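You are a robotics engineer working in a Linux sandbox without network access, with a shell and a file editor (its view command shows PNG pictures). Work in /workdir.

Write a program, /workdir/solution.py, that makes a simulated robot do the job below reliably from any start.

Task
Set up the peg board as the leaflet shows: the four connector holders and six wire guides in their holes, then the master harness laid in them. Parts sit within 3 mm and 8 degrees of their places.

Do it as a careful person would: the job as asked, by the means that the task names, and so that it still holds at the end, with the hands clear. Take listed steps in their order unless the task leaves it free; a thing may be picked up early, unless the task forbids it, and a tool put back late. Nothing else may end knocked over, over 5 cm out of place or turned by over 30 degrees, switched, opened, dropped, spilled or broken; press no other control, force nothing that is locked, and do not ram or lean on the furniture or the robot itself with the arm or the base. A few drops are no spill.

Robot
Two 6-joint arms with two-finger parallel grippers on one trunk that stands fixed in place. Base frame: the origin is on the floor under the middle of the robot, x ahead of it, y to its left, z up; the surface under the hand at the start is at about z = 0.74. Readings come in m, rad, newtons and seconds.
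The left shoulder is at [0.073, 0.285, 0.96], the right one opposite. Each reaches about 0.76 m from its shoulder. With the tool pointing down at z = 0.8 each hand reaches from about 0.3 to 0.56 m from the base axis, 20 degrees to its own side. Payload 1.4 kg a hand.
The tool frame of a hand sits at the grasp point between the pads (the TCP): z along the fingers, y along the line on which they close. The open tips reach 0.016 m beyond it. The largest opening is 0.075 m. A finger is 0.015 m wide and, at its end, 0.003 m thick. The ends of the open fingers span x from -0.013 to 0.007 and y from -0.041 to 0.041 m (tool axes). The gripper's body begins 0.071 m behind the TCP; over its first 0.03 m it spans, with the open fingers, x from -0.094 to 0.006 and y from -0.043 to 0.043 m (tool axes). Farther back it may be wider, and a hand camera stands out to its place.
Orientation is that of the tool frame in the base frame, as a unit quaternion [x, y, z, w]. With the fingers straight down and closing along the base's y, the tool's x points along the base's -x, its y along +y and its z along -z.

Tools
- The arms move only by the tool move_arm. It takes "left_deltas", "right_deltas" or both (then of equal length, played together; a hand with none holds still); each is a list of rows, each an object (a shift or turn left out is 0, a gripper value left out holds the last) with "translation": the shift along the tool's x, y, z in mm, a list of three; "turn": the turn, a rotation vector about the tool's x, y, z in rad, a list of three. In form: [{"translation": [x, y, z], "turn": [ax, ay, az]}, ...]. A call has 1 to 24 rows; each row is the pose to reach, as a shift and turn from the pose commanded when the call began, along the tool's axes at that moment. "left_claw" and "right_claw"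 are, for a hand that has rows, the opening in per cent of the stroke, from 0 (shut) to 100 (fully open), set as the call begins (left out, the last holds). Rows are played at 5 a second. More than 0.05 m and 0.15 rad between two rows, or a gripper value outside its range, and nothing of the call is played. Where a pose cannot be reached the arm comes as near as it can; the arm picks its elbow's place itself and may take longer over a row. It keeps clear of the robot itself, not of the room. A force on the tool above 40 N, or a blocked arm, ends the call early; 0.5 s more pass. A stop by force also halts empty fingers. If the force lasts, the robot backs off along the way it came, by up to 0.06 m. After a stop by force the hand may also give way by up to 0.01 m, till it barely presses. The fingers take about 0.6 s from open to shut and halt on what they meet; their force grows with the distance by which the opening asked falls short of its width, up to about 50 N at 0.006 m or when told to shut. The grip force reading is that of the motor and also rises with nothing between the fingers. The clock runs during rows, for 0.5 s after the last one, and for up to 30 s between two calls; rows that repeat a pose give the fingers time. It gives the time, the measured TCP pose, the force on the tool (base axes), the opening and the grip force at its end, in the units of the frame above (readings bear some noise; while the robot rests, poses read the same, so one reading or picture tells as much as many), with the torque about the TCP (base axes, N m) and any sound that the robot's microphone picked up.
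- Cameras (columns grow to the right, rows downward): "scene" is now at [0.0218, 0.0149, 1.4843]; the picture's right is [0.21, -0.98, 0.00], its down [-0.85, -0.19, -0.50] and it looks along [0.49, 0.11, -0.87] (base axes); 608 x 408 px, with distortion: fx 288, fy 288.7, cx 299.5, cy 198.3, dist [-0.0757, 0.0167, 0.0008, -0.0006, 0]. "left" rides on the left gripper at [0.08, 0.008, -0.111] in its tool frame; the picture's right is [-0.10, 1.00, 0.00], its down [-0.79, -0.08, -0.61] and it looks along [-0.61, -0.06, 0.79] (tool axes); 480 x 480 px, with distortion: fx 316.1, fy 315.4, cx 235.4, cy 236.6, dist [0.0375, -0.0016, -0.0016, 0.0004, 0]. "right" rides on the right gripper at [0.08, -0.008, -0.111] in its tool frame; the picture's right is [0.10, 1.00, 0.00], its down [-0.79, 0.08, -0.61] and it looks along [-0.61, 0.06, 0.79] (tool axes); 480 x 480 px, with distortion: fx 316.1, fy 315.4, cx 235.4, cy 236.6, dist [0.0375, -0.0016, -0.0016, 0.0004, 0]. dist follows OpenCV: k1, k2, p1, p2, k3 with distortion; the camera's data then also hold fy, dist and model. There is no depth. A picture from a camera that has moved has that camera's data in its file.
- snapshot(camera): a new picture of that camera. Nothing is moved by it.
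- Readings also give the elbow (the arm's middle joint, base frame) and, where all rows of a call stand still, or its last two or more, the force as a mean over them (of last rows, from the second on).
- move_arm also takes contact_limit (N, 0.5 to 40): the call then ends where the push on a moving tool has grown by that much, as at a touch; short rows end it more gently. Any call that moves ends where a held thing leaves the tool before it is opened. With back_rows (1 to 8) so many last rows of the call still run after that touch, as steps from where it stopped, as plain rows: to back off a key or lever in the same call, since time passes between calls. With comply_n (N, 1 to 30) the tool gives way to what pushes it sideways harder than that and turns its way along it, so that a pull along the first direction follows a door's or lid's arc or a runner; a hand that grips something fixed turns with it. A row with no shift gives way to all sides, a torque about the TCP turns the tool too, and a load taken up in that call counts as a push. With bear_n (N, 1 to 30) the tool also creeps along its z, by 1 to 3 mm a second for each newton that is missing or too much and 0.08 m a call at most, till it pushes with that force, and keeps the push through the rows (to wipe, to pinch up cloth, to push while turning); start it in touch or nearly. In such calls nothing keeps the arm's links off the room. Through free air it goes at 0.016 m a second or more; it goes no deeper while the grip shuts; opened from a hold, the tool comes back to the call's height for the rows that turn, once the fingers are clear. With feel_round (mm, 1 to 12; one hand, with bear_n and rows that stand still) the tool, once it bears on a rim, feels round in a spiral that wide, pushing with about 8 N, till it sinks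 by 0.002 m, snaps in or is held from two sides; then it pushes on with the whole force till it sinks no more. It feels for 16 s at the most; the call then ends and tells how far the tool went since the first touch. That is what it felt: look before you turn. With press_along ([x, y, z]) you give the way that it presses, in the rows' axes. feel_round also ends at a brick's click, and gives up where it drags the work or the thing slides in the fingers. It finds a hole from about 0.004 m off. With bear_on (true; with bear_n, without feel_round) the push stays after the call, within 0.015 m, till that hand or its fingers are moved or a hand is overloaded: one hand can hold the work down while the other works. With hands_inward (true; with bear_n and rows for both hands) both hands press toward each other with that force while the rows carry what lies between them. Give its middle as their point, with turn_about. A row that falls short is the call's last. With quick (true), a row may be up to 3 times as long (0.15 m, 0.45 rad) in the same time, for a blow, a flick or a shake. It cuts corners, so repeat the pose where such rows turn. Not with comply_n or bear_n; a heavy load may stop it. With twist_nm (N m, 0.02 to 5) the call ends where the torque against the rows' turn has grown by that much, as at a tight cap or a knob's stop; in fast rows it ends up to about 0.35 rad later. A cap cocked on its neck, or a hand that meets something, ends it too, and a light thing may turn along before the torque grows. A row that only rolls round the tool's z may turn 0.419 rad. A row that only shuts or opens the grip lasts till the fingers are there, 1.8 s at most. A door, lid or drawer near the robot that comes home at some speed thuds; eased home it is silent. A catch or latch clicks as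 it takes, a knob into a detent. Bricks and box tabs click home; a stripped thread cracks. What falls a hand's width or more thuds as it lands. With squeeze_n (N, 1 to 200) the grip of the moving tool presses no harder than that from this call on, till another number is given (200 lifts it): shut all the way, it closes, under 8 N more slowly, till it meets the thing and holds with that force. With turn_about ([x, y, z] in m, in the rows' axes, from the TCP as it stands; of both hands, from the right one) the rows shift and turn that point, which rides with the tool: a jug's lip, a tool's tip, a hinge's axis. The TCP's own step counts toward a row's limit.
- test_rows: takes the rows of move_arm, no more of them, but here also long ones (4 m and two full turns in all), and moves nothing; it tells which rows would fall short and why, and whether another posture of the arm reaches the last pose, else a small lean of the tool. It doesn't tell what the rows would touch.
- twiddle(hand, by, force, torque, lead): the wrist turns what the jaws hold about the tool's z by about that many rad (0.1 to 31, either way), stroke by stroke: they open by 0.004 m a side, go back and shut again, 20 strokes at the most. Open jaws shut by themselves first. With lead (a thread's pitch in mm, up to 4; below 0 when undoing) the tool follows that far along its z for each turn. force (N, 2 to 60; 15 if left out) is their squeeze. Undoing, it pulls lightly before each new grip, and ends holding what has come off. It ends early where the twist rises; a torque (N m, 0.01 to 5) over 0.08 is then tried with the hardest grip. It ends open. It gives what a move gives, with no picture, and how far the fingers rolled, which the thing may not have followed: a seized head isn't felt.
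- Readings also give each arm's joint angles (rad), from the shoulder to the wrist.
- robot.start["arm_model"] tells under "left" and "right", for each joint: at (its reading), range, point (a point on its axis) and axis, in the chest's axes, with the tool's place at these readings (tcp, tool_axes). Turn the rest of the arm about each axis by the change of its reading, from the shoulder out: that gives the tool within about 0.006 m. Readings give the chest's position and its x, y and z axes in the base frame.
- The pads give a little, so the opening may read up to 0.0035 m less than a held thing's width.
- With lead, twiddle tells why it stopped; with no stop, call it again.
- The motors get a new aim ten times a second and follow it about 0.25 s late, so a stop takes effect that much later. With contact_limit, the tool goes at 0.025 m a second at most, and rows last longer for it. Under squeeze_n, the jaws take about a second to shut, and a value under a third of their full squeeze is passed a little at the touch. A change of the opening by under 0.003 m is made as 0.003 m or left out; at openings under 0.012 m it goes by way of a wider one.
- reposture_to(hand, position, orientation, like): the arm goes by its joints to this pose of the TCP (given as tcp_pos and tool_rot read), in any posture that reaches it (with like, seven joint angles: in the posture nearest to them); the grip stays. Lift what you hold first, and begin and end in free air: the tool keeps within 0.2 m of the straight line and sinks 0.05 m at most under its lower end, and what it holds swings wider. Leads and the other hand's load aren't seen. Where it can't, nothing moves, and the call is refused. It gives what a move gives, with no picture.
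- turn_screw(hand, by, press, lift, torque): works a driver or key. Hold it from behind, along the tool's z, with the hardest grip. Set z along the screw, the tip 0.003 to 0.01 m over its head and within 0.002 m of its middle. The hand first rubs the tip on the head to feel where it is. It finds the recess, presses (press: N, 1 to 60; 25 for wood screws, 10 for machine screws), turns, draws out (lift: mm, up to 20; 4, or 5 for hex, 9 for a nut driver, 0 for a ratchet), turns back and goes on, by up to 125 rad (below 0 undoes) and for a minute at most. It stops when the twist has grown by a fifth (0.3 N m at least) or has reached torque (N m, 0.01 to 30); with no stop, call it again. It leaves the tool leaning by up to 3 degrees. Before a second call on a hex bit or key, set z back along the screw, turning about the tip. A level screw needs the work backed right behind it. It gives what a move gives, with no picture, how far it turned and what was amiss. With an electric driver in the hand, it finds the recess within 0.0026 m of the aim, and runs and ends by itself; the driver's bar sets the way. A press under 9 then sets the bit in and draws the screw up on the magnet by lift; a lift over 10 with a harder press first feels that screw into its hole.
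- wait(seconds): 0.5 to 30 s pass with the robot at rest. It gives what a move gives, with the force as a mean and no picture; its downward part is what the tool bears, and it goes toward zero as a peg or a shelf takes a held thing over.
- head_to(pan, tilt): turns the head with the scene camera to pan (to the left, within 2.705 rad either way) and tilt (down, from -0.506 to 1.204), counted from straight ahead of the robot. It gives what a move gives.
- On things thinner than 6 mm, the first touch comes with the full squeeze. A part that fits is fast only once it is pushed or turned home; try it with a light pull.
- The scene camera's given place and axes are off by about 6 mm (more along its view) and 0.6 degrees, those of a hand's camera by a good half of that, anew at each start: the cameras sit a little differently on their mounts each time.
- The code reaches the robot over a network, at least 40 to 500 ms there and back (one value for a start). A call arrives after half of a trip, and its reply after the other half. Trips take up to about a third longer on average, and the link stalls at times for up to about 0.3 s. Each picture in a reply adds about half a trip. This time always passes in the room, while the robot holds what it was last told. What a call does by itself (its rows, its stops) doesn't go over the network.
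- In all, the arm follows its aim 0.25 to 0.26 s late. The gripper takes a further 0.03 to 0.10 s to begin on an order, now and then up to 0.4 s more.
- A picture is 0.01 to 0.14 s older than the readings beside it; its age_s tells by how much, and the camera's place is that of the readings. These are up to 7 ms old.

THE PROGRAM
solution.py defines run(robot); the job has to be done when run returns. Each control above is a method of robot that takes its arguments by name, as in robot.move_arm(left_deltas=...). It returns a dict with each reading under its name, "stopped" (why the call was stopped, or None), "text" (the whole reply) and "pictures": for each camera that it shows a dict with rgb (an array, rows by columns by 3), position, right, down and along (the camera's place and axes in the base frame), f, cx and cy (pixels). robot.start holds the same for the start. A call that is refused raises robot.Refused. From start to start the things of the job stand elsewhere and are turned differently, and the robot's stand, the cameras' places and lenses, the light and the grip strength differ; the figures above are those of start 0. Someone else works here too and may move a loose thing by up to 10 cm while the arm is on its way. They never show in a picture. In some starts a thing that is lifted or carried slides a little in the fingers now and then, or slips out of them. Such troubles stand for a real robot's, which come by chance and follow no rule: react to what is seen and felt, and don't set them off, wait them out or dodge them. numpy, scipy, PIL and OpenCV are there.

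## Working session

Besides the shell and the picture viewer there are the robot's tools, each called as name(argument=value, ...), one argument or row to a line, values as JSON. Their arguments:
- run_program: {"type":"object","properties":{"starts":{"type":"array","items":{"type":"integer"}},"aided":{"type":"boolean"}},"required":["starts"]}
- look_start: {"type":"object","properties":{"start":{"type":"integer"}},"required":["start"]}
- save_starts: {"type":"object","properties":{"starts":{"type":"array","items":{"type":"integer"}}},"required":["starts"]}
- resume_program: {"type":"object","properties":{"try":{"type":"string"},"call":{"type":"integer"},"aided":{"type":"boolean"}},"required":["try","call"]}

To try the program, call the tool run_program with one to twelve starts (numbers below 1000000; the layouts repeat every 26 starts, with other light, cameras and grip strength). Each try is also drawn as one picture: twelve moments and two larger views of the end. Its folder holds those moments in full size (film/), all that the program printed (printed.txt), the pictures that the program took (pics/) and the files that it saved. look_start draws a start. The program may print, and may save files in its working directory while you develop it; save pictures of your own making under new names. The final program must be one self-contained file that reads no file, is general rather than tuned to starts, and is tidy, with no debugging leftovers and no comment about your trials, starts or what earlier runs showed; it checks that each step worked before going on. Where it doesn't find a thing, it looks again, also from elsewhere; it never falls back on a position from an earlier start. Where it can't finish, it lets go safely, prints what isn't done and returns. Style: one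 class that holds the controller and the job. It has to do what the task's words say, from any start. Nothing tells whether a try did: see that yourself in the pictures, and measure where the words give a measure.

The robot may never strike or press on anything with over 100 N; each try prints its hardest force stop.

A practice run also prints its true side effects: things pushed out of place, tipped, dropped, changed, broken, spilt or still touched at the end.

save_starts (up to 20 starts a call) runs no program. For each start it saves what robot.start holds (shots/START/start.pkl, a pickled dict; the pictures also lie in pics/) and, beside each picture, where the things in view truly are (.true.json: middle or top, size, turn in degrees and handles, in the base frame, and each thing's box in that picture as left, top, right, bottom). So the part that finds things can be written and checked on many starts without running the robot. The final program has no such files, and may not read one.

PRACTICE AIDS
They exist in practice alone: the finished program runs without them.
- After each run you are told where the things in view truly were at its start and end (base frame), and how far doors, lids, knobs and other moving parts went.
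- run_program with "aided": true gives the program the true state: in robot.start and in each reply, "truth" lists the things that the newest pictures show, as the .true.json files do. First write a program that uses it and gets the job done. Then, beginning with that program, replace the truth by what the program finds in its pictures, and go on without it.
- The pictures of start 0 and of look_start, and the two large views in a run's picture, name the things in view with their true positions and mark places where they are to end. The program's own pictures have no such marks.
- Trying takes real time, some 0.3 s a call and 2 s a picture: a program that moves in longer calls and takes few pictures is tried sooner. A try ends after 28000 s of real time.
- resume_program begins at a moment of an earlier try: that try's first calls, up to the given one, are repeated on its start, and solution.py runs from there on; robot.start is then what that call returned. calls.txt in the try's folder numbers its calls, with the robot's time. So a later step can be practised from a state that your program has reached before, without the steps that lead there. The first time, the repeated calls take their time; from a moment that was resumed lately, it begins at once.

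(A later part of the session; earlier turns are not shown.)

run_program(
  starts=[2],
  aided=true,
)

```text
start 2: the program ran to its end; ended at 19 s after 22 calls; force stops 0; side effects: none; picture: runs/003_start2/film.png
truly, at the start (base frame, m): wire guide middle [0.611, -0.243, 0.768], turned -104.0 degrees; wire guide middle [0.455, -0.28, 0.768], turned -125.0 degrees; wire guide middle [0.635, -0.153, 0.768], turned 99.0 degrees; wire guide middle [0.46, -0.543, 0.768], turned -85.0 degrees; wire guide middle [0.428, -0.563, 0.754], turned -159.0 degrees; wire guide middle [0.583, -0.515, 0.768], turned 18.0 degrees; connector holder middle [0.396, -0.489, 0.758], turned -92.0 degrees; connector holder middle [0.612, -0.073, 0.761], turned -134.0 degrees; connector holder middle [0.613, -0.385, 0.761], turned -26.0 degrees; connector holder middle [0.253, -0.251, 0.758], turned -172.0 degrees; master harness middle [0.439, 0.288, 0.748], turned 97.0 degrees; wire spool middle [0.32, -0.785, 0.77], turned 0.0 degrees; parts bin middle [0.34, 0.675, 0.777], turned -178.0 degrees; peg stand middle [0.435, -0.38, 0.75], turned -90.0 degrees
truly, at the end (base frame, m): wire guide middle [0.611, -0.243, 0.768], turned -104.0 degrees; wire guide middle [0.455, -0.28, 0.768], turned -125.0 degrees; wire guide middle [0.635, -0.153, 0.768], turned 99.0 degrees; wire guide middle [0.46, -0.543, 0.768], turned -85.0 degrees; wire guide middle [0.428, -0.563, 0.754], turned -159.0 degrees; wire guide middle [0.583, -0.515, 0.768], turned 18.0 degrees; connector holder middle [0.396, -0.489, 0.758], turned -92.0 degrees; connector holder middle [0.612, -0.073, 0.761], turned -134.0 degrees; connector holder middle [0.613, -0.385, 0.761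], turned -26.0 degrees; connector holder middle [0.253, -0.251, 0.758], turned -172.0 degrees; master harness middle [0.439, 0.288, 0.748], turned 97.0 degrees; peg stand middle [0.435, -0.38, 0.75], turned -90.0 degrees; parts bin middle [0.34, 0.675, 0.777], turned -178.0 degrees
ntact_force', 'left_moment', 'left_width', 'left_grasp_force', 'left_joint angles', 'left_elbow', 'right_tcp_pos', 'right_tool_rot', 'right_contact_force', 'right_moment', 'right_width', 'right_grasp_force', 'right_joint angles', 'right_elbow', "right joints allow a turn about the tool's z of", 'chest position', 'chest axes', 'head pan, tilt', 'truth', 'pictures']
clock: 15.3
left_tcp_pos: [0.3091, 0.3702, 0.9566]
left_tool_rot: [-0.005, 1.0, 0.004, -0.011]
left_contact_force: [0.7, 0.6, -0.1]
left_moment: [-0.01, 0.03, -0.03]
left_width: 0.0749
left_grasp_force: 0.0
left_joint angles: [-0.229, 0.134, 0.0, 1.778, 1.248, 1.585, -0.218]
left_elbow: [0.1141, 0.3131, 1.222]
right_tcp_pos: [0.349, -0.149, 0.9111]
right_tool_rot: [-0.009, 1.0, -0.007, 0.008]
right_contact_force: [2.7, 3.3, -0.3]
right_moment: [0.02, -0.09, 0.03]
right_width: 0.0749
right_grasp_force: 0.1
right_joint angles: [0.436, 0.379, 0.0, 1.646, 1.108, 1.59, 0.419]
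right_elbow: [0.1669, -0.2499, 1.2051]
right joints allow a turn about the tool's z of: [1.571, -2.618]
chest position: [-0.0002, -0.0, 0.96]
chest axes: [[1.0, 0.0, 0.0], [0.0, 1.0, 0.0], [0.0, 0.0, 1.0]]
head pan, tilt: [-0.002, 0.901]
--- go right [0.4, -0.49, 0.86] 1.355205774307251 [] ['stopped', 'text', 'clock', 'left_tcp_pos', 'left_tool_rot', 'left_contact_force', 'left_moment', 'left_width', 'left_grasp_force', 'left_joint angles', 'left_elbow', 'right_tcp_pos', 'right_tool_rot', 'right_contact_force', 'right_moment', 'right_width', 'right_grasp_force', 'right_joint angles', 'right_elbow', "right joints allow a turn about the tool's z of", 'chest position', 'chest axes', 'head pan, tilt', 'truth', 'pictures']
clock: 18.2
left_tcp_pos: [0.3091, 0.3702, 0.9566]
left_tool_rot: [-0.005, 1.0, 0.004, -0.011]
left_contact_force: [-0.7, -0.6, 0.6]
left_moment: [0.02, -0.02, 0.0]
left_width: 0.0749
left_grasp_force: 0.1
left_joint angles: [-0.229, 0.134, 0.0, 1.778, 1.248, 1.585, -0.218]
left_elbow: [0.1141, 0.3131, 1.222]
right_tcp_pos: [0.3455, -0.5616, 0.8492]
right_tool_rot: [0.011, 1.0, -0.009, 0.007]
right_contact_force: [-3.8, 3.0, -1.5]
right_moment: [0.02, -0.01, -0.09]
right_width: 0.0749
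right_grasp_force: 0.1
right_joint angles: [-0.67, 0.637, 0.0, 1.504, 0.976, 1.578, -0.648]
right_elbow: [0.1989, -0.4101, 1.1717]
right joints allow a turn about the tool's z of: [2.793, -1.396]
chest position: [-0.0002, -0.0, 0.96]
chest axes: [[1.0, 0.0, 0.0], [0.0, 1.0, 0.0001], [0.0, -0.0001, 1.0]]
head pan, tilt: [-0.002, 0.901]
```

```bash
cd /workdir/runs/003_start2; ls -R . | head -80; cat calls.txt | cut -c1-200; grep -v "^left\|^chest\|^head" printed.txt | cut -c1-250
```

```text
.:
calls.txt
film
film.png
pics
printed.txt
solution.py

./film:
00_0s.png
01_0s.png
02_6s.png
03_6s.png
04_11s.png
05_11s.png
06_18s.png
07_18s.png
08_18s.png
09_18s.png
10_19s.png
11_19s.png

./pics:
000_left.json
000_left.png
000_right.json
000_right.png
000_scene.json
000_scene.png
003_right.json
003_right.png
006_right.json
006_right.png
008_right.json
008_right.png
010_right.json
010_right.png
012_right.json
012_right.png
015_right.json
015_right.png
017_right.json
017_right.png
019_right.json
019_right.png
021_right.json
021_right.png
024_right.json
024_right.png
025_scene.json
025_scene.png
1 1.1 s head_to
2 4.3 s move_arm
3 4.4 s snapshot
4 5.8 s move_arm
5 5.9 s snapshot
6 7.0 s move_arm
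7 7.1 s snapshot
8 8.4 s move_arm
9 8.5 s snapshot
10 9.5 s move_arm
11 9.6 s snapshot
12 10.9 s move_arm
13 10.9 s snapshot
14 12.2 s move_arm
15 12.3 s snapshot
16 13.3 s move_arm
17 13.4 s snapshot
18 15.3 s move_arm
19 15.4 s snapshot
20 18.2 s move_arm
21 18.3 s snapshot
22 18.4 s snapshot
/workdir/runs/003_start2 ['.link', 'solution.py', 'printed.txt', 'pics'] 3.13.15 (main, Aug  5 2026, 12:25:43) [GCC 15.3.0] True
['Refused', 'start']
clock: 1.1
right_tcp_pos: [0.215, -0.6123, 0.9588]
right_tool_rot: [0.006, 1.0, -0.006, 0.001]
right_contact_force: [-0.6, 0.0, -0.3]
right_moment: [0.01, 0.01, -0.01]
right_width: 0.0749
right_grasp_force: 0.0
right_joint angles: [-1.002, 0.374, 0.0, 1.464, 1.293, 1.576, -0.99]
right_elbow: [0.1228, -0.3981, 1.2061]
--- go right [0.4, -0.15, 1.0] 1.6795506477355957 [] ['stopped', 'text', 'clock', 'left_tcp_pos', 'left_tool_rot', 'left_contact_force', 'left_moment', 'left_width', 'left_grasp_force', 'left_joint angles', 'left_elbow', 'right_tcp_pos', 'right_tool_
clock: 4.3
right_tcp_pos: [0.3912, -0.1527, 0.9964]
right_tool_rot: [-0.015, 0.969, 0.005, 0.246]
right_contact_force: [-3.3, -2.7, -1.9]
right_moment: [-0.03, 0.08, 0.08]
right_width: 0.0749
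right_grasp_force: 0.0
right_joint angles: [0.464, 0.077, 0.0, 1.707, 0.899, 1.772, 0.386]
right_elbow: [0.0959, -0.2819, 1.2232]
right joints allow a turn about the tool's z of: [1.571, -2.618]
taken ['stopped', 'text', 'taken', 'truth', 'pictures']
--- go right [0.55, -0.12, 1.0] 0.7822365760803223 [] ['stopped', 'text', 'clock', 'left_tcp_pos', 'left_tool_rot', 'left_contact_force', 'left_moment', 'left_width', 'left_grasp_force', 'left_joint angles', 'left_elbow', 'right_tcp_pos', 'right_tool
clock: 5.8
right_tcp_pos: [0.5514, -0.1139, 1.0056]
right_tool_rot: [0.003, 0.949, 0.012, 0.314]
right_contact_force: [-6.0, -2.1, -2.9]
right_moment: [0.09, -0.05, -0.02]
right_width: 0.0749
right_grasp_force: 0.1
right_joint angles: [0.403, 0.634, 0.0, 0.963, 0.939, 1.789, 0.342]
right_elbow: [0.222, -0.2307, 1.173]
right joints allow a turn about the tool's z of: [1.745, -2.443]
--- go right [0.63, -0.02, 1.02] 0.5549743175506592 [] ['stopped', 'text', 'clock', 'left_tcp_pos', 'left_tool_rot', 'left_contact_force', 'left_moment', 'left_width', 'left_grasp_force', 'left_joint angles', 'left_elbow', 'right_tcp_pos', 'right_too
clock: 7.0
right_tcp_pos: [0.577, -0.0901, 1.0107]
right_tool_rot: [-0.004, 0.951, 0.01, 0.31]
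right_contact_force: [-0.9, -1.8, -0.1]
right_moment: [0.0, -0.05, 0.07]
right_width: 0.0749
right_grasp_force: 0.0
right_joint angles: [0.426, 0.972, 0.0, 0.328, 1.25, 1.798, 0.347]
right_elbow: [0.277, -0.202, 1.109]
right hand out of reach, approached as far as the arm can: row 2 (row 2: the arm can't take that pose from this posture; short by 0.027 m and 0.0 rad)
right joints allow a turn about the tool's z of: [1.745, 0.0]
--- go right [0.63, -0.12, 1.02] 0.6412522792816162 [] ['stopped', 'text', 'clock', 'left_tcp_pos', 'left_tool_rot', 'left_contact_force', 'left_moment', 'left_width', 'left_grasp_force', 'left_joint angles', 'left_elbow', 'right_tcp_pos', 'right_too
clock: 8.4
right_tcp_pos: [0.5713, -0.1941, 0.9984]
right_tool_rot: [0.011, 0.957, -0.008, 0.291]
right_contact_force: [4.8, 1.0, 3.0]
right_moment: [0.04, 0.06, -0.01]
right_width: 0.0749
right_grasp_force: 0.0
right_joint angles: [0.234, 0.66, 0.0, 0.932, 0.977, 1.721, 0.213]
right_elbow: [0.2369, -0.2582, 1.1689]
right joints allow a turn about the tool's z of: [1.92, -2.269]
--- go right [0.63, -0.19, 1.02] 0.5228555202484131 [] ['stopped', 'text', 'clock', 'left_tcp_pos', 'left_tool_rot', 'left_contact_force', 'left_moment', 'left_width', 'left_grasp_force', 'left_joint angles', 'left_elbow', 'right_tcp_pos', 'right_too
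clock: 9.5
right_tcp_pos: [0.5717, -0.2655, 0.9978]
right_tool_rot: [0.013, 0.958, -0.008, 0.287]
right_contact_force: [7.7, 0.2, 2.4]
right_moment: [0.08, 0.08, -0.07]
right_width: 0.0749
right_grasp_force: 0.2
right_joint angles: [0.08, 0.606, 0.0, 1.023, 0.934, 1.637, 0.089]
right_elbow: [0.23, -0.2858, 1.177]
right joints allow a turn about the tool's z of: [1.92, -2.094]
--- go right [0.63, -0.19, 0.93] 0.6818411350250244 [] ['stopped', 'text', 'clock', 'left_tcp_pos', 'left_tool_rot', 'left_contact_force', 'left_moment', 'left_width', 'left_grasp_force', 'left_joint angles', 'left_elbow', 'right_tcp_pos', 'right_too
clock: 10.9
right_tcp_pos: [0.5655, -0.2644, 0.9157]
right_tool_rot: [0.006, 0.959, -0.003, 0.284]
right_contact_force: [3.1, 0.4, 0.6]
right_moment: [-0.02, 0.04, -0.01]
right_width: 0.0749
right_grasp_force: 0.1
right_joint angles: [0.08, 0.578, 0.0, 1.391, 0.599, 1.623, 0.077]
right_elbow: [0.2239, -0.2869, 1.1811]
right joints allow a turn about the tool's z of: [1.92, -2.094]
--- go right [0.63, -0.1, 0.93] 0.6540813446044922 [] ['stopped', 'text', 'clock', 'left_tcp_pos', 'left_tool_rot', 'left_contact_force', 'left_moment', 'left_width', 'left_grasp_force', 'left_joint angles', 'left_elbow', 'right_tcp_pos', 'right_tool
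clock: 12.2
right_tcp_pos: [0.5738, -0.1684, 0.9222]
right_tool_rot: [-0.013, 0.951, 0.012, 0.31]
right_contact_force: [-5.6, -1.5, -1.6]
right_moment: [-0.05, -0.04, 0.05]
right_width: 0.0749
right_grasp_force: 0.1
right_joint angles: [0.276, 0.632, 0.0, 1.299, 0.593, 1.703, 0.206]
right_elbow: [0.2287, -0.2521, 1.173]
right joints allow a turn about the tool's z of: [1.745, -2.269]
--- go right [0.63, -0.02, 0.93] 0.5479164123535156 [] ['stopped', 'text', 'clock', 'left_tcp_pos', 'left_tool_rot', 'left_contact_force', 'left_moment', 'left_width', 'left_grasp_force', 'left_joint angles', 'left_elbow', 'right_tcp_pos', 'right_too
clock: 13.3
right_tcp_pos: [0.5736, -0.0834, 0.924]
right_tool_rot: [-0.015, 0.95, 0.017, 0.312]
right_contact_force: [-7.5, -1.9, -2.6]
right_moment: [-0.06, -0.06, 0.05]
right_width: 0.0749
right_grasp_force: 0.0
right_joint angles: [0.438, 0.768, 0.0, 1.065, 0.707, 1.787, 0.339]
right_elbow: [0.244, -0.214, 1.1502]
right joints allow a turn about the tool's z of: [1.745, -2.443]
--- go right [0.4, -0.08, 0.93] 0.9015367031097412 [] ['stopped', 'text', 'clock', 'left_tcp_pos', 'left_tool_rot', 'left_contact_force', 'left_moment', 'left_width', 'left_grasp_force', 'left_joint angles', 'left_elbow', 'right_tcp_pos', 'right_tool
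clock: 15.3
right_tcp_pos: [0.349, -0.149, 0.9111]
right_tool_rot: [-0.009, 1.0, -0.007, 0.008]
right_contact_force: [2.7, 3.3, -0.3]
right_moment: [0.02, -0.09, 0.03]
right_width: 0.0749
right_grasp_force: 0.1
right_joint angles: [0.436, 0.379, 0.0, 1.646, 1.108, 1.59, 0.419]
right_elbow: [0.1669, -0.2499, 1.2051]
right joints allow a turn about the tool's z of: [1.571, -2.618]
--- go right [0.4, -0.49, 0.86] 1.355205774307251 [] ['stopped', 'text', 'clock', 'left_tcp_pos', 'left_tool_rot', 'left_contact_force', 'left_moment', 'left_width', 'left_grasp_force', 'left_joint angles', 'left_elbow', 'right_tcp_pos', 'right_tool_
clock: 18.2
right_tcp_pos: [0.3455, -0.5616, 0.8492]
right_tool_rot: [0.011, 1.0, -0.009, 0.007]
right_contact_force: [-3.8, 3.0, -1.5]
right_moment: [0.02, -0.01, -0.09]
right_width: 0.0749
right_grasp_force: 0.1
right_joint angles: [-0.67, 0.637, 0.0, 1.504, 0.976, 1.578, -0.648]
right_elbow: [0.1989, -0.4101, 1.1717]
right joints allow a turn about the tool's z of: [2.793, -1.396]
```

View /workdir/runs/003_start2/film.png

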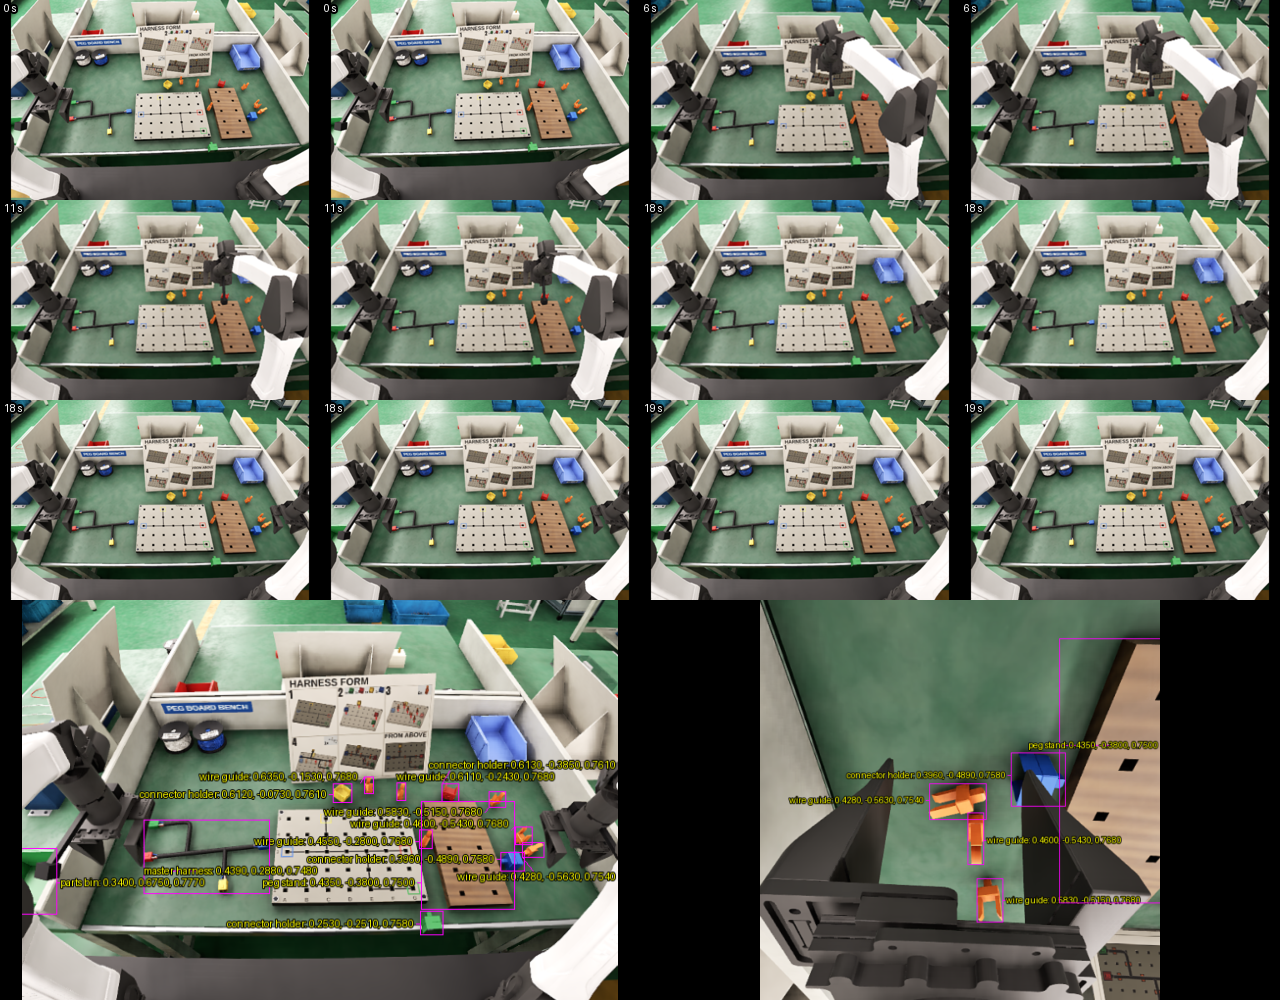

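```bash
cd /workdir/runs/003_start2/pics; python3 -c "
from PIL import Image
fs=['003','006','008','010','012','015','017','019']
W=Image.new('RGB',(480*4,480*2))
for i,f in enumerate(fs): W.paste(Image.open(f+'_right.png').rotate(180),((i%4)*480,(i//4)*480))
W.save('/tmp/a.png')
"
```

```text
(no output)
```

View /tmp/a.png

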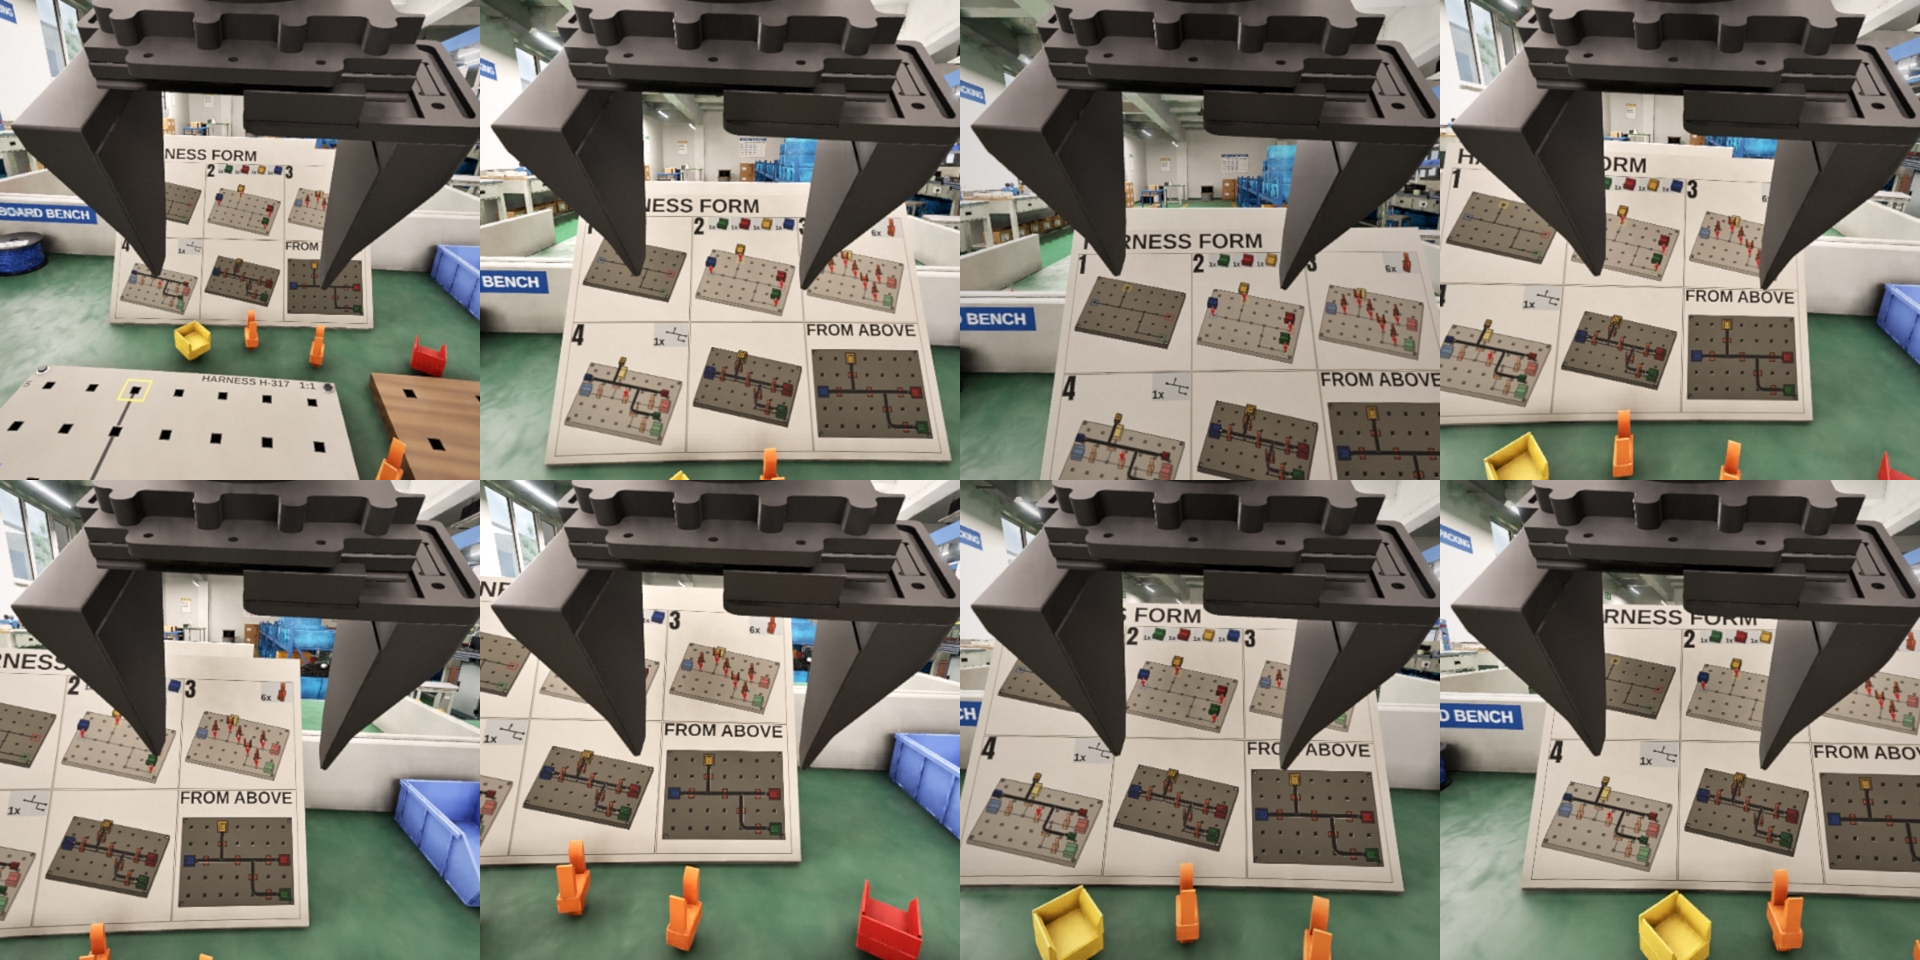

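```bash
cd /workdir/runs/003_start2/pics; python3 -c "
from PIL import Image
W=Image.new('RGB',(1800,1500))
a=Image.open('015_right.png').rotate(180)
W.paste(a.crop((175,245,325,370)).resize((900,750),Image.LANCZOS),(0,0))
W.paste(a.crop((175,120,325,245)).resize((900,750),Image.LANCZOS),(900,0))
W.paste(a.crop((30,245,180,370)).resize((900,750),Image.LANCZOS),(0,750))
b=Image.open('017_right.png').rotate(180)
W.paste(b.crop((0,260,150,385)).resize((900,750),Image.LANCZOS),(900,750))
W.save('/tmp/a.png')
W=Image.new('RGB',(1800,1300))
W.paste(a.crop((50,350,470,480)).resize((1680,520),Image.LANCZOS),(0,0))
W.paste(Image.open('024_right.png').crop((180,150,400,400)).resize((660,750),Image.LANCZOS),(0,520))
W.paste(Image.open('021_right.png').resize((750,750),Image.LANCZOS),(700,520))
W.save('/tmp/b.png')
"
```

```text
(no output)
```

View /tmp/a.png

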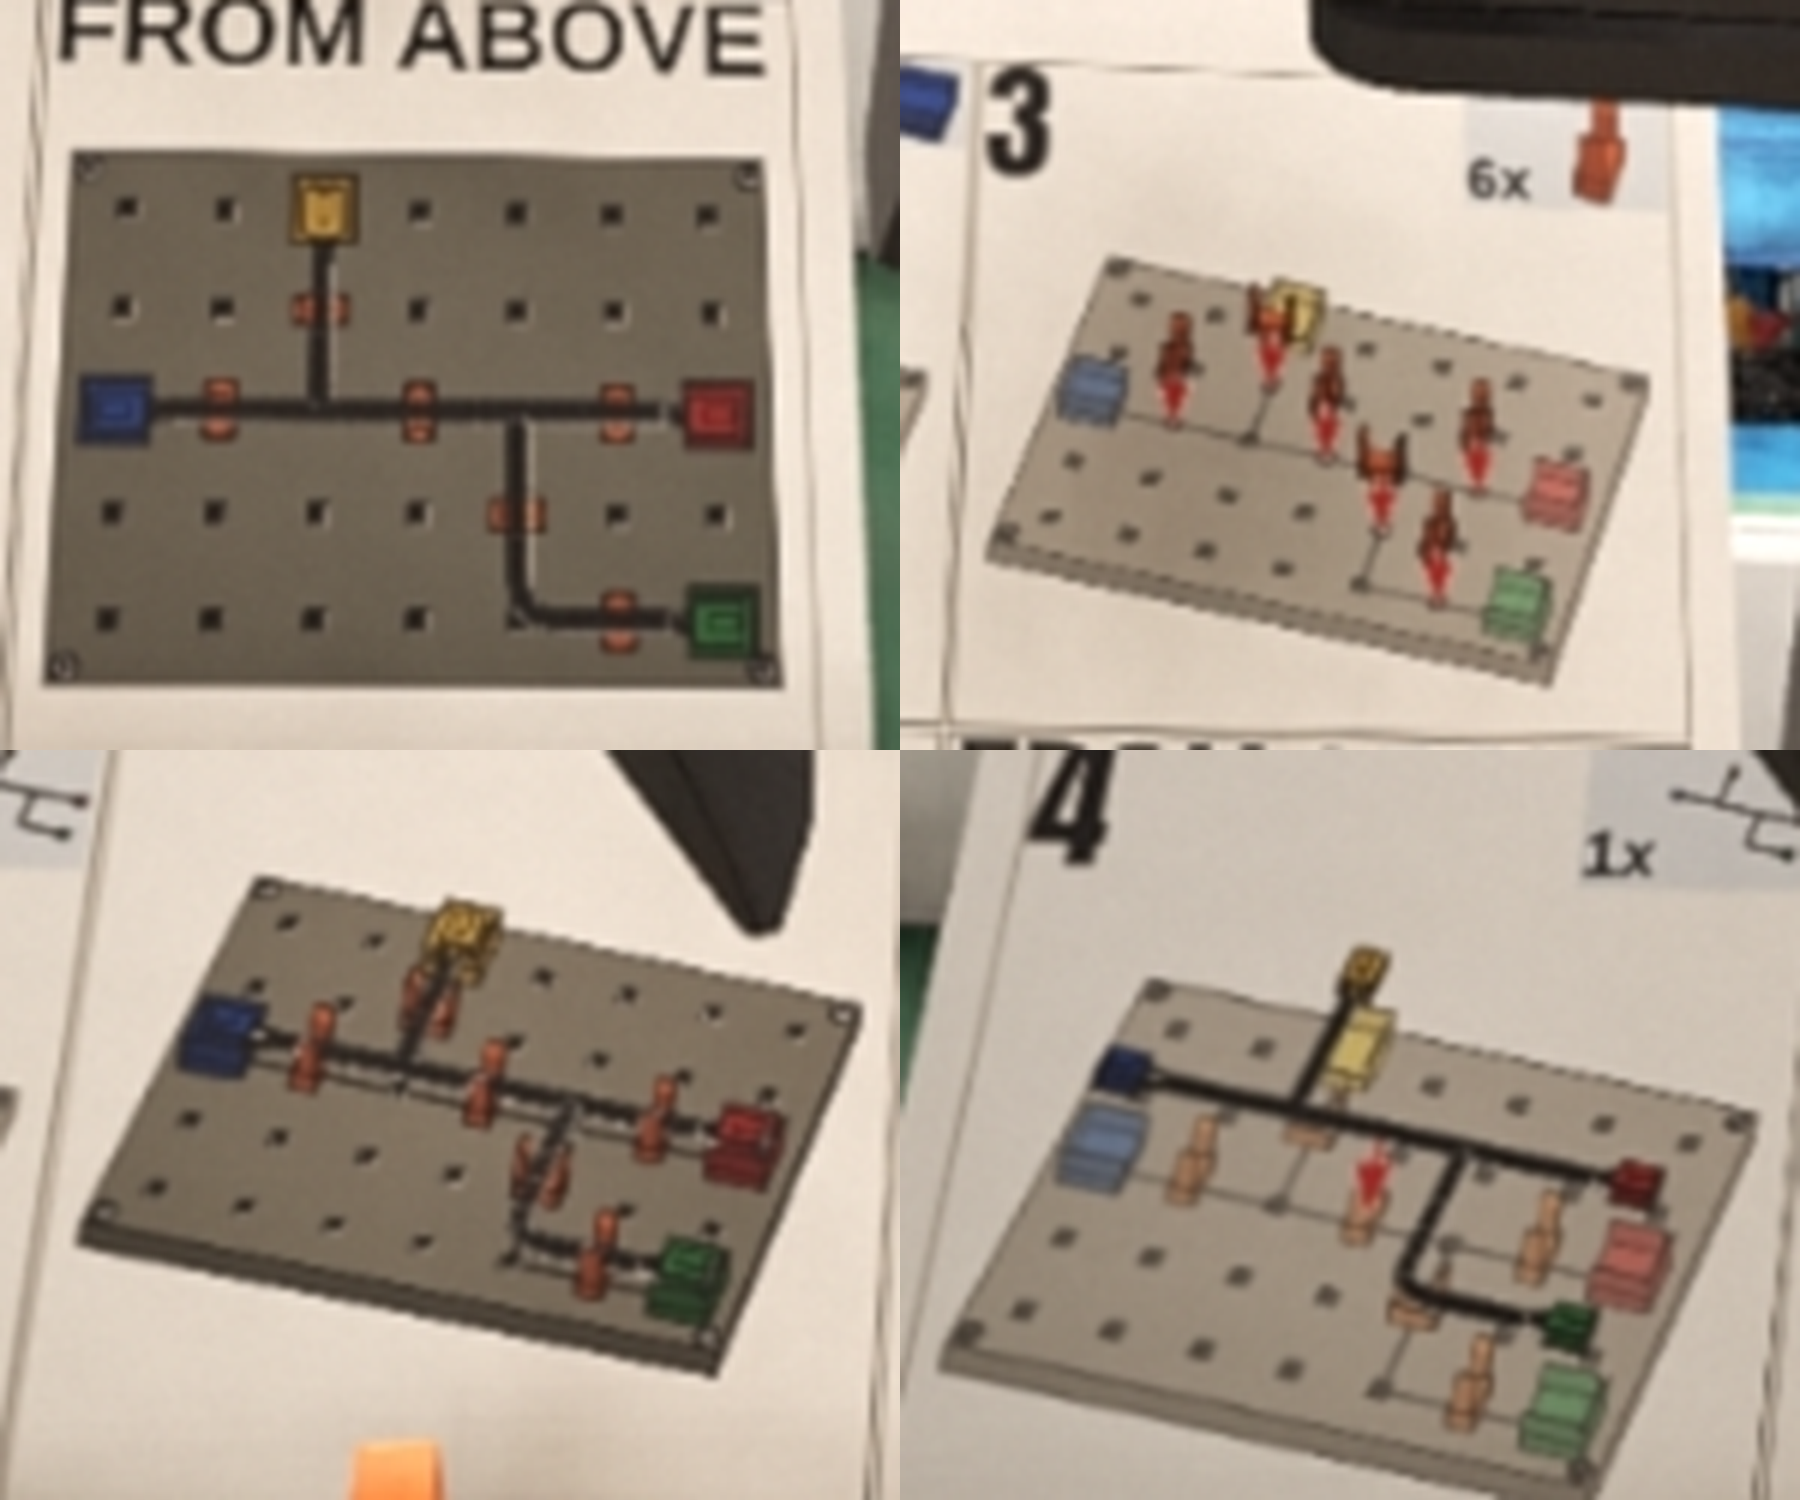

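View /tmp/b.png

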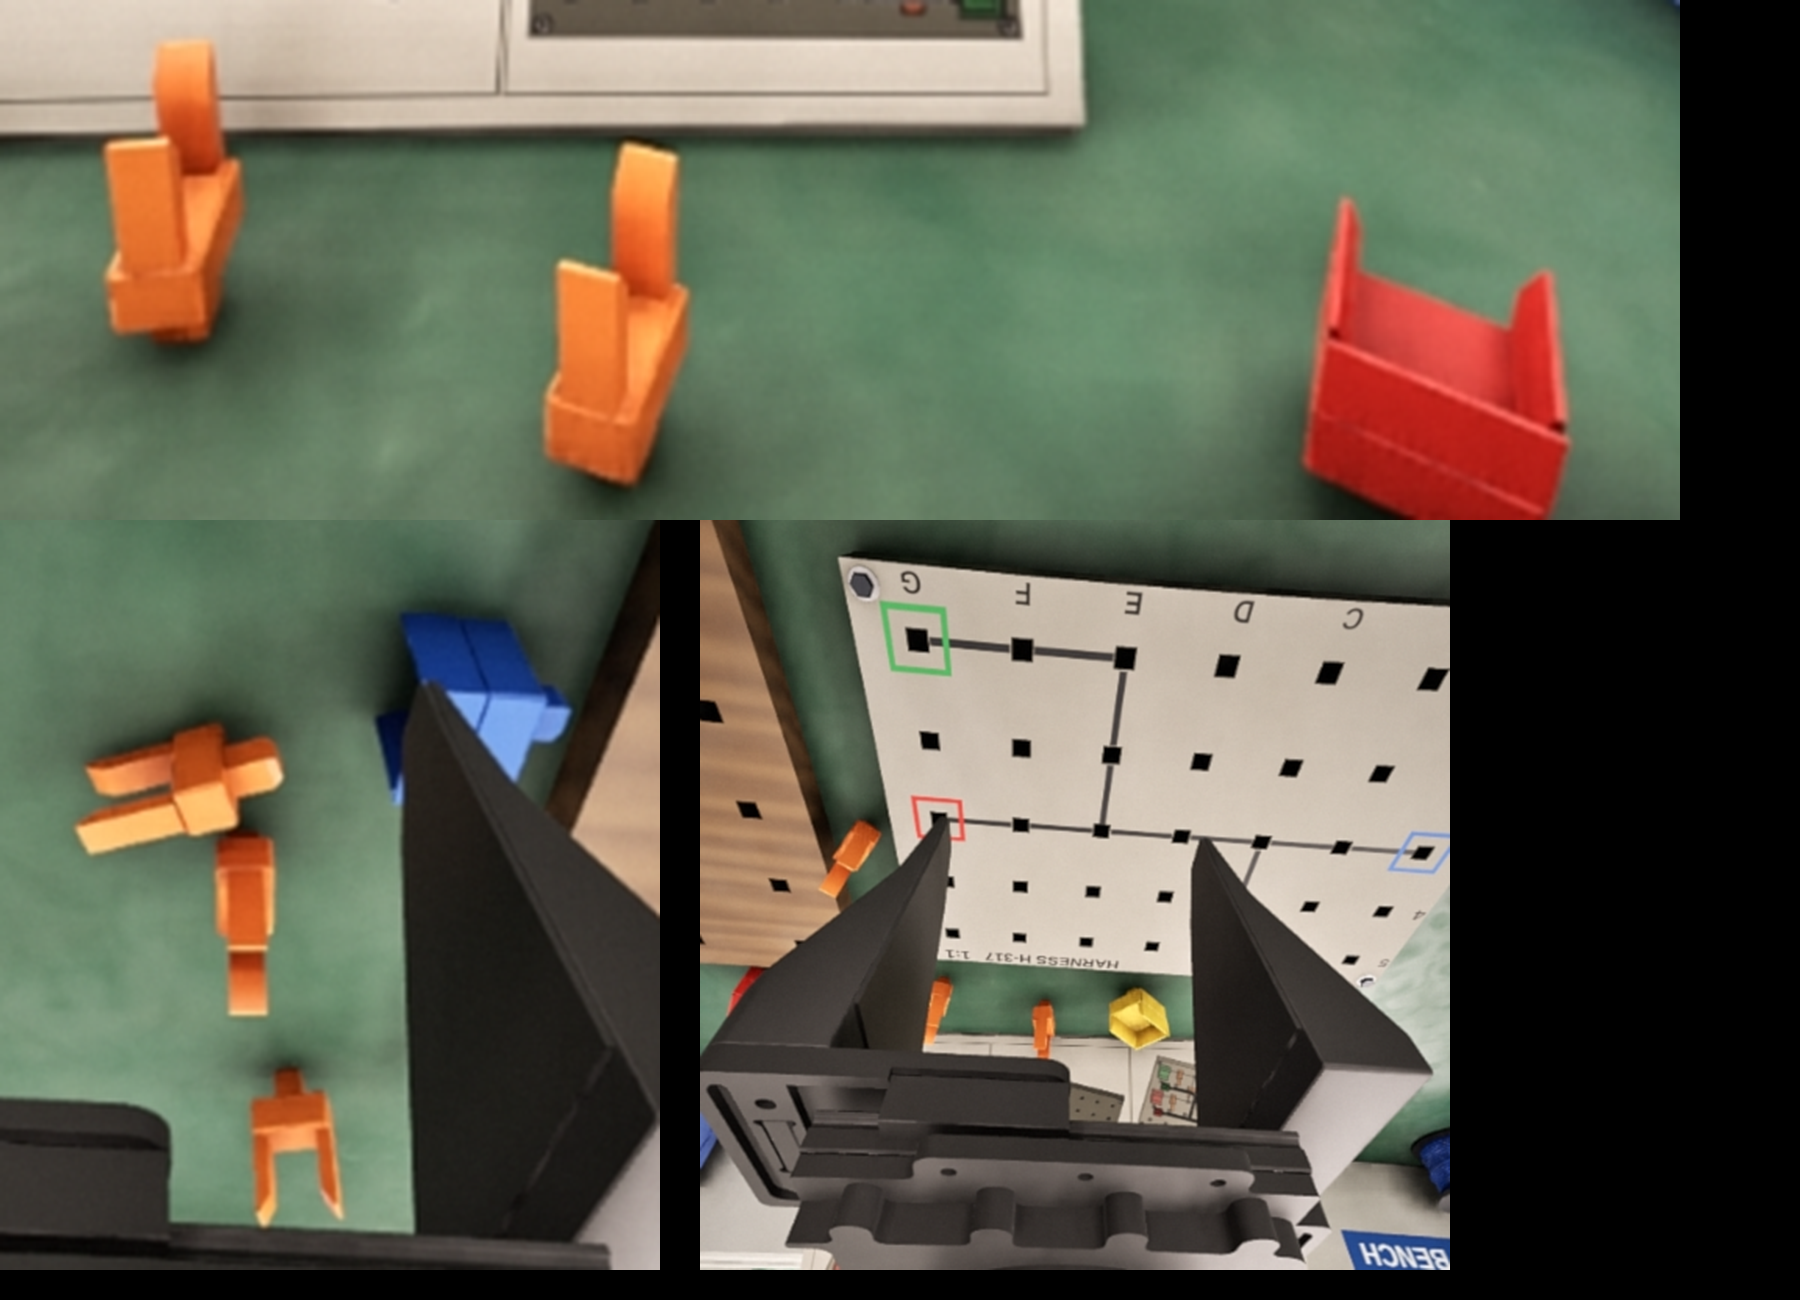

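```bash
cd /workdir; cat > dev/k0.py <<'EOF'
import pickle, numpy as np
from scipy.spatial.transform import Rotation as Rot
np.set_printoptions(precision=4, suppress=True, linewidth=150)
def zero(m, q0):
    P=np.array(m['point']); A=np.array(m['axis']); at=np.array(m['at'])
    R=np.eye(3); t=np.zeros(3); oP=[];oA=[]
    for i in range(7):
        if i==2: continue
        a=A[i]/np.linalg.norm(A[i])
        oP.append(R@P[i]+t); oA.append(R@a)
        Ri=Rot.from_rotvec(a*(q0[i]-at[i])).as_matrix()
        t=R@(P[i]-Ri@P[i])+t; R=R@Ri
    return np.array(oP),np.array(oA),R@np.array(m['tcp'])+t, R@np.array(m['tool_axes']).T
for h in ('left','right'):
    out=[]
    for s in range(20):
        d=pickle.load(open(f'shots/{s}/start.pkl','rb'))
        out.append(zero(d['arm_model'][h],[0,0,0,np.pi/2,np.pi/2,np.pi/2,0]))
    for k in range(4):
        a=np.array([o[k] for o in out]); print(h,k); print(np.round(a.mean(0),5).tolist(), a.std(0).max())
for s in range(20):
    d=pickle.load(open(f'shots/{s}/start.pkl','rb'))
    p=d['pictures']
    print(s, d['left_tcp_pos'], d['right_tcp_pos'], d['head pan, tilt'], [ (round(p[c]['f']),round(p[c]['cx']),round(p[c]['cy']),p[c]['rgb'].shape[:2], round(p[c]['dist'][0],3)) for c in p])
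    for h in ('left','right'):
        R=Rot.from_quat(d[h+'_tool_rot']).as_matrix()
        if s<4: print('    ',h,R.T@(p[h]['position']-d[h+'_tcp_pos']), R.T@p[h]['right'], R.T@p[h]['along'])
EOF
python3 dev/k0.py
```

```text
left 0
[[0.06, 0.3, -0.0409], [0.07999, 0.29998, -0.0], [0.08, 0.29997, 0.26401], [0.325, 0.29998, 0.324], [0.36449, 0.3, 0.25], [0.32501, 0.3, 0.2147]] 4.366536884931856e-05
left 1
[[0.0, 0.0, -1.0], [0.0, 1.0, 0.0], [0.0, 1.0, -0.0], [0.0, 1.0, -0.0], [1.0, -1e-05, 1e-05], [-0.0, -3e-05, 1.0]] 0.00010873564203069899
left 2
[0.28101, 0.3, 0.08371] 4.7895870628656755e-05
left 3
[[-1.00001, 1e-05, 0.0], [1e-05, 0.99999, 3e-05], [-1e-05, 2e-05, -1.0]] 0.00010873641628446667
right 0
[[0.06, -0.3, -0.0409], [0.08, -0.29997, -0.0], [0.08001, -0.29998, 0.26401], [0.32499, -0.29997, 0.32401], [0.3645, -0.3, 0.24999], [0.32501, -0.3, 0.21471]] 3.816101825558471e-05
right 1
[[0.0, 0.0, 1.0], [0.0, 1.0, 0.0], [0.0, 1.0, 0.0], [0.0, 1.0, 0.0], [-1.0, 0.0, 1e-05], [-0.0, -2e-05, -1.0]] 7.533297888591101e-05
right 2
[0.281, -0.30001, 0.08369] 3.8158227756447284e-05
right 3
[[-1.0, -1e-05, -0.0], [-1e-05, 1.0, -2e-05], [-0.0, -2e-05, -0.99999]] 7.718915642080213e-05
0 [0.2725, 0.0124, 0.9607] [0.3094, -0.3383, 0.9584] [0.216, 1.051] [(288, 300, 198, (408, 608), np.float64(-0.076)), (316, 235, 237, (480, 480), np.float64(0.038)), (316, 235, 237, (480, 480), np.float64(0.038))]
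     left [ 0.0793  0.0082 -0.1107] [-0.0968  0.9953 -0.0012] [-0.6086 -0.0583  0.7912]
     right [ 0.0809 -0.0071 -0.111 ] [ 0.0978  0.9952 -0.0015] [-0.609   0.0611  0.7908]
1 [0.2726, 0.0046, 0.9618] [0.2611, -0.2946, 0.9583] [-0.112, 1.094] [(310, 300, 198, (408, 608), np.float64(-0.076)), (316, 235, 237, (480, 480), np.float64(0.038)), (316, 235, 237, (480, 480), np.float64(0.038))]
     left [ 0.0804  0.0086 -0.1108] [-0.0985  0.9951  0.0002] [-0.6108 -0.0606  0.7896]
     right [ 0.0814 -0.008  -0.111 ] [0.0962 0.9954 0.0011] [-0.6109  0.0581  0.7895]
2 [0.3091, 0.3702, 0.9566] [0.2151, -0.6123, 0.9588] [-0.028, 0.965] [(328, 300, 198, (408, 608), np.float64(-0.076)), (316, 235, 237, (480, 480), np.float64(0.038)), (316, 235, 237, (480, 480), np.float64(0.038))]
     left [ 0.0801  0.0069 -0.1107] [-0.0951  0.9954  0.0006] [-0.6091 -0.0587  0.7909]
     right [ 0.0797 -0.0077 -0.1111] [0.0998 0.995  0.0006] [-0.6088  0.0605  0.791 ]
3 [0.2667, -0.0439, 0.9628] [0.2934, -0.3712, 0.9585] [-0.194, 1.007] [(308, 300, 198, (408, 608), np.float64(-0.076)), (316, 235, 237, (480, 480), np.float64(0.038)), (316, 235, 237, (480, 480), np.float64(0.038))]
     left [ 0.0795  0.0086 -0.1109] [-0.0974  0.9952  0.0002] [-0.6079 -0.0596  0.7917]
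     right [ 0.081  -0.0074 -0.1112] [ 0.0985  0.9951 -0.0012] [-0.6082  0.0612  0.7914]
4 [0.2725, 0.0154, 0.9606] [0.2987, -0.2576, 1.0123] [0.103, 1.115] [(306, 300, 198, (408, 608), np.float64(-0.076)), (316, 235, 237, (480, 480), np.float64(0.038)), (316, 235, 237, (480, 480), np.float64(0.038))]
5 [0.2693, -0.0363, 0.9623] [0.186, -0.6239, 0.9601] [-0.202, 1.042] [(286, 300, 198, (408, 608), np.float64(-0.076)), (316, 235, 237, (480, 480), np.float64(0.038)), (316, 235, 237, (480, 480), np.float64(0.038))]
6 [0.3012, 0.3931, 0.9879] [0.2051, -0.5187, 0.957] [0.115, 0.988] [(293, 300, 198, (408, 608), np.float64(-0.076)), (316, 235, 237, (480, 480), np.float64(0.038)), (316, 235, 237, (480, 480), np.float64(0.038))]
7 [0.2699, -0.0168, 0.9623] [0.1633, -0.5337, 0.993] [0.014, 0.949] [(254, 300, 198, (408, 608), np.float64(-0.076)), (316, 235, 237, (480, 480), np.float64(0.038)), (316, 235, 237, (480, 480), np.float64(0.038))]
8 [0.2645, -0.0533, 0.9627] [0.2804, -0.4182, 0.9586] [-0.234, 1.025] [(263, 300, 198, (408, 608), np.float64(-0.076)), (316, 235, 237, (480, 480), np.float64(0.038)), (316, 235, 237, (480, 480), np.float64(0.038))]
9 [0.2724, 0.0186, 0.9606] [0.3137, -0.3676, 0.9589] [0.222, 1.061] [(297, 300, 198, (408, 608), np.float64(-0.076)), (316, 235, 237, (480, 480), np.float64(0.038)), (316, 235, 237, (480, 480), np.float64(0.038))]
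10 [0.2729, 0.0049, 0.9614] [0.2144, -0.6114, 0.96] [0.155, 1.079] [(313, 300, 198, (408, 608), np.float64(-0.076)), (316, 235, 237, (480, 480), np.float64(0.038)), (316, 235, 237, (480, 480), np.float64(0.038))]
11 [0.2717, 0.0001, 0.9615] [0.3364, -0.327, 0.9587] [0.028, 1.079] [(326, 300, 198, (408, 608), np.float64(-0.076)), (316, 235, 237, (480, 480), np.float64(0.038)), (316, 235, 237, (480, 480), np.float64(0.038))]
12 [0.2716, -0.0125, 0.9622] [0.1705, -0.5307, 0.9825] [0.093, 1.049] [(304, 300, 198, (408, 608), np.float64(-0.076)), (316, 235, 237, (480, 480), np.float64(0.038)), (316, 235, 237, (480, 480), np.float64(0.038))]
13 [0.27, 0.0335, 0.961] [0.2885, -0.3153, 0.9586] [-0.169, 1.059] [(280, 300, 198, (408, 608), np.float64(-0.076)), (316, 235, 237, (480, 480), np.float64(0.038)), (316, 235, 237, (480, 480), np.float64(0.038))]
14 [0.2728, 0.0139, 0.9607] [0.2633, -0.2941, 1.0107] [0.063, 1.108] [(327, 300, 198, (408, 608), np.float64(-0.076)), (316, 235, 237, (480, 480), np.float64(0.038)), (316, 235, 237, (480, 480), np.float64(0.038))]
15 [0.2728, -0.0042, 0.9614] [0.2874, -0.323, 0.9587] [-0.115, 1.068] [(320, 300, 198, (408, 608), np.float64(-0.076)), (316, 235, 237, (480, 480), np.float64(0.038)), (316, 235, 237, (480, 480), np.float64(0.038))]
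16 [0.2726, 0.0078, 0.9614] [0.3044, -0.3704, 0.9904] [0.04, 1.07] [(306, 300, 198, (408, 608), np.float64(-0.076)), (316, 235, 237, (480, 480), np.float64(0.038)), (316, 235, 237, (480, 480), np.float64(0.038))]
17 [0.2681, -0.0309, 0.9861] [0.342, -0.3739, 0.9589] [-0.075, 1.089] [(346, 300, 198, (408, 608), np.float64(-0.076)), (316, 235, 237, (480, 480), np.float64(0.038)), (316, 235, 237, (480, 480), np.float64(0.038))]
18 [0.2695, -0.0198, 0.9611] [0.1574, -0.5355, 1.0057] [-0.138, 1.049] [(326, 300, 198, (408, 608), np.float64(-0.076)), (316, 235, 237, (480, 480), np.float64(0.038)), (316, 235, 237, (480, 480), np.float64(0.038))]
19 [0.2731, 0.0114, 0.9614] [0.1712, -0.5297, 1.0258] [-0.11, 1.098] [(257, 300, 198, (408, 608), np.float64(-0.076)), (316, 235, 237, (480, 480), np.float64(0.038)), (316, 235, 237, (480, 480), np.float64(0.038))]
```

save_starts(
  starts=[28,29,30,31,32,33,54,55],
)

```text
shots/28: start.pkl, pics/000_scene.true.json, pics/000_right.true.json, pics/000_left.true.json
shots/29: start.pkl, pics/000_scene.true.json, pics/000_right.true.json, pics/000_left.true.json
shots/30: start.pkl, pics/000_scene.true.json, pics/000_right.true.json, pics/000_left.true.json
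shots/31: start.pkl, pics/000_scene.true.json, pics/000_right.true.json, pics/000_left.true.json
shots/32: start.pkl, pics/000_scene.true.json, pics/000_right.true.json, pics/000_left.true.json
shots/33: start.pkl, pics/000_scene.true.json, pics/000_right.true.json, pics/000_left.true.json
shots/54: start.pkl, pics/000_scene.true.json, pics/000_right.true.json, pics/000_left.true.json
shots/55: start.pkl, pics/000_scene.true.json, pics/000_right.true.json, pics/000_left.true.json
```

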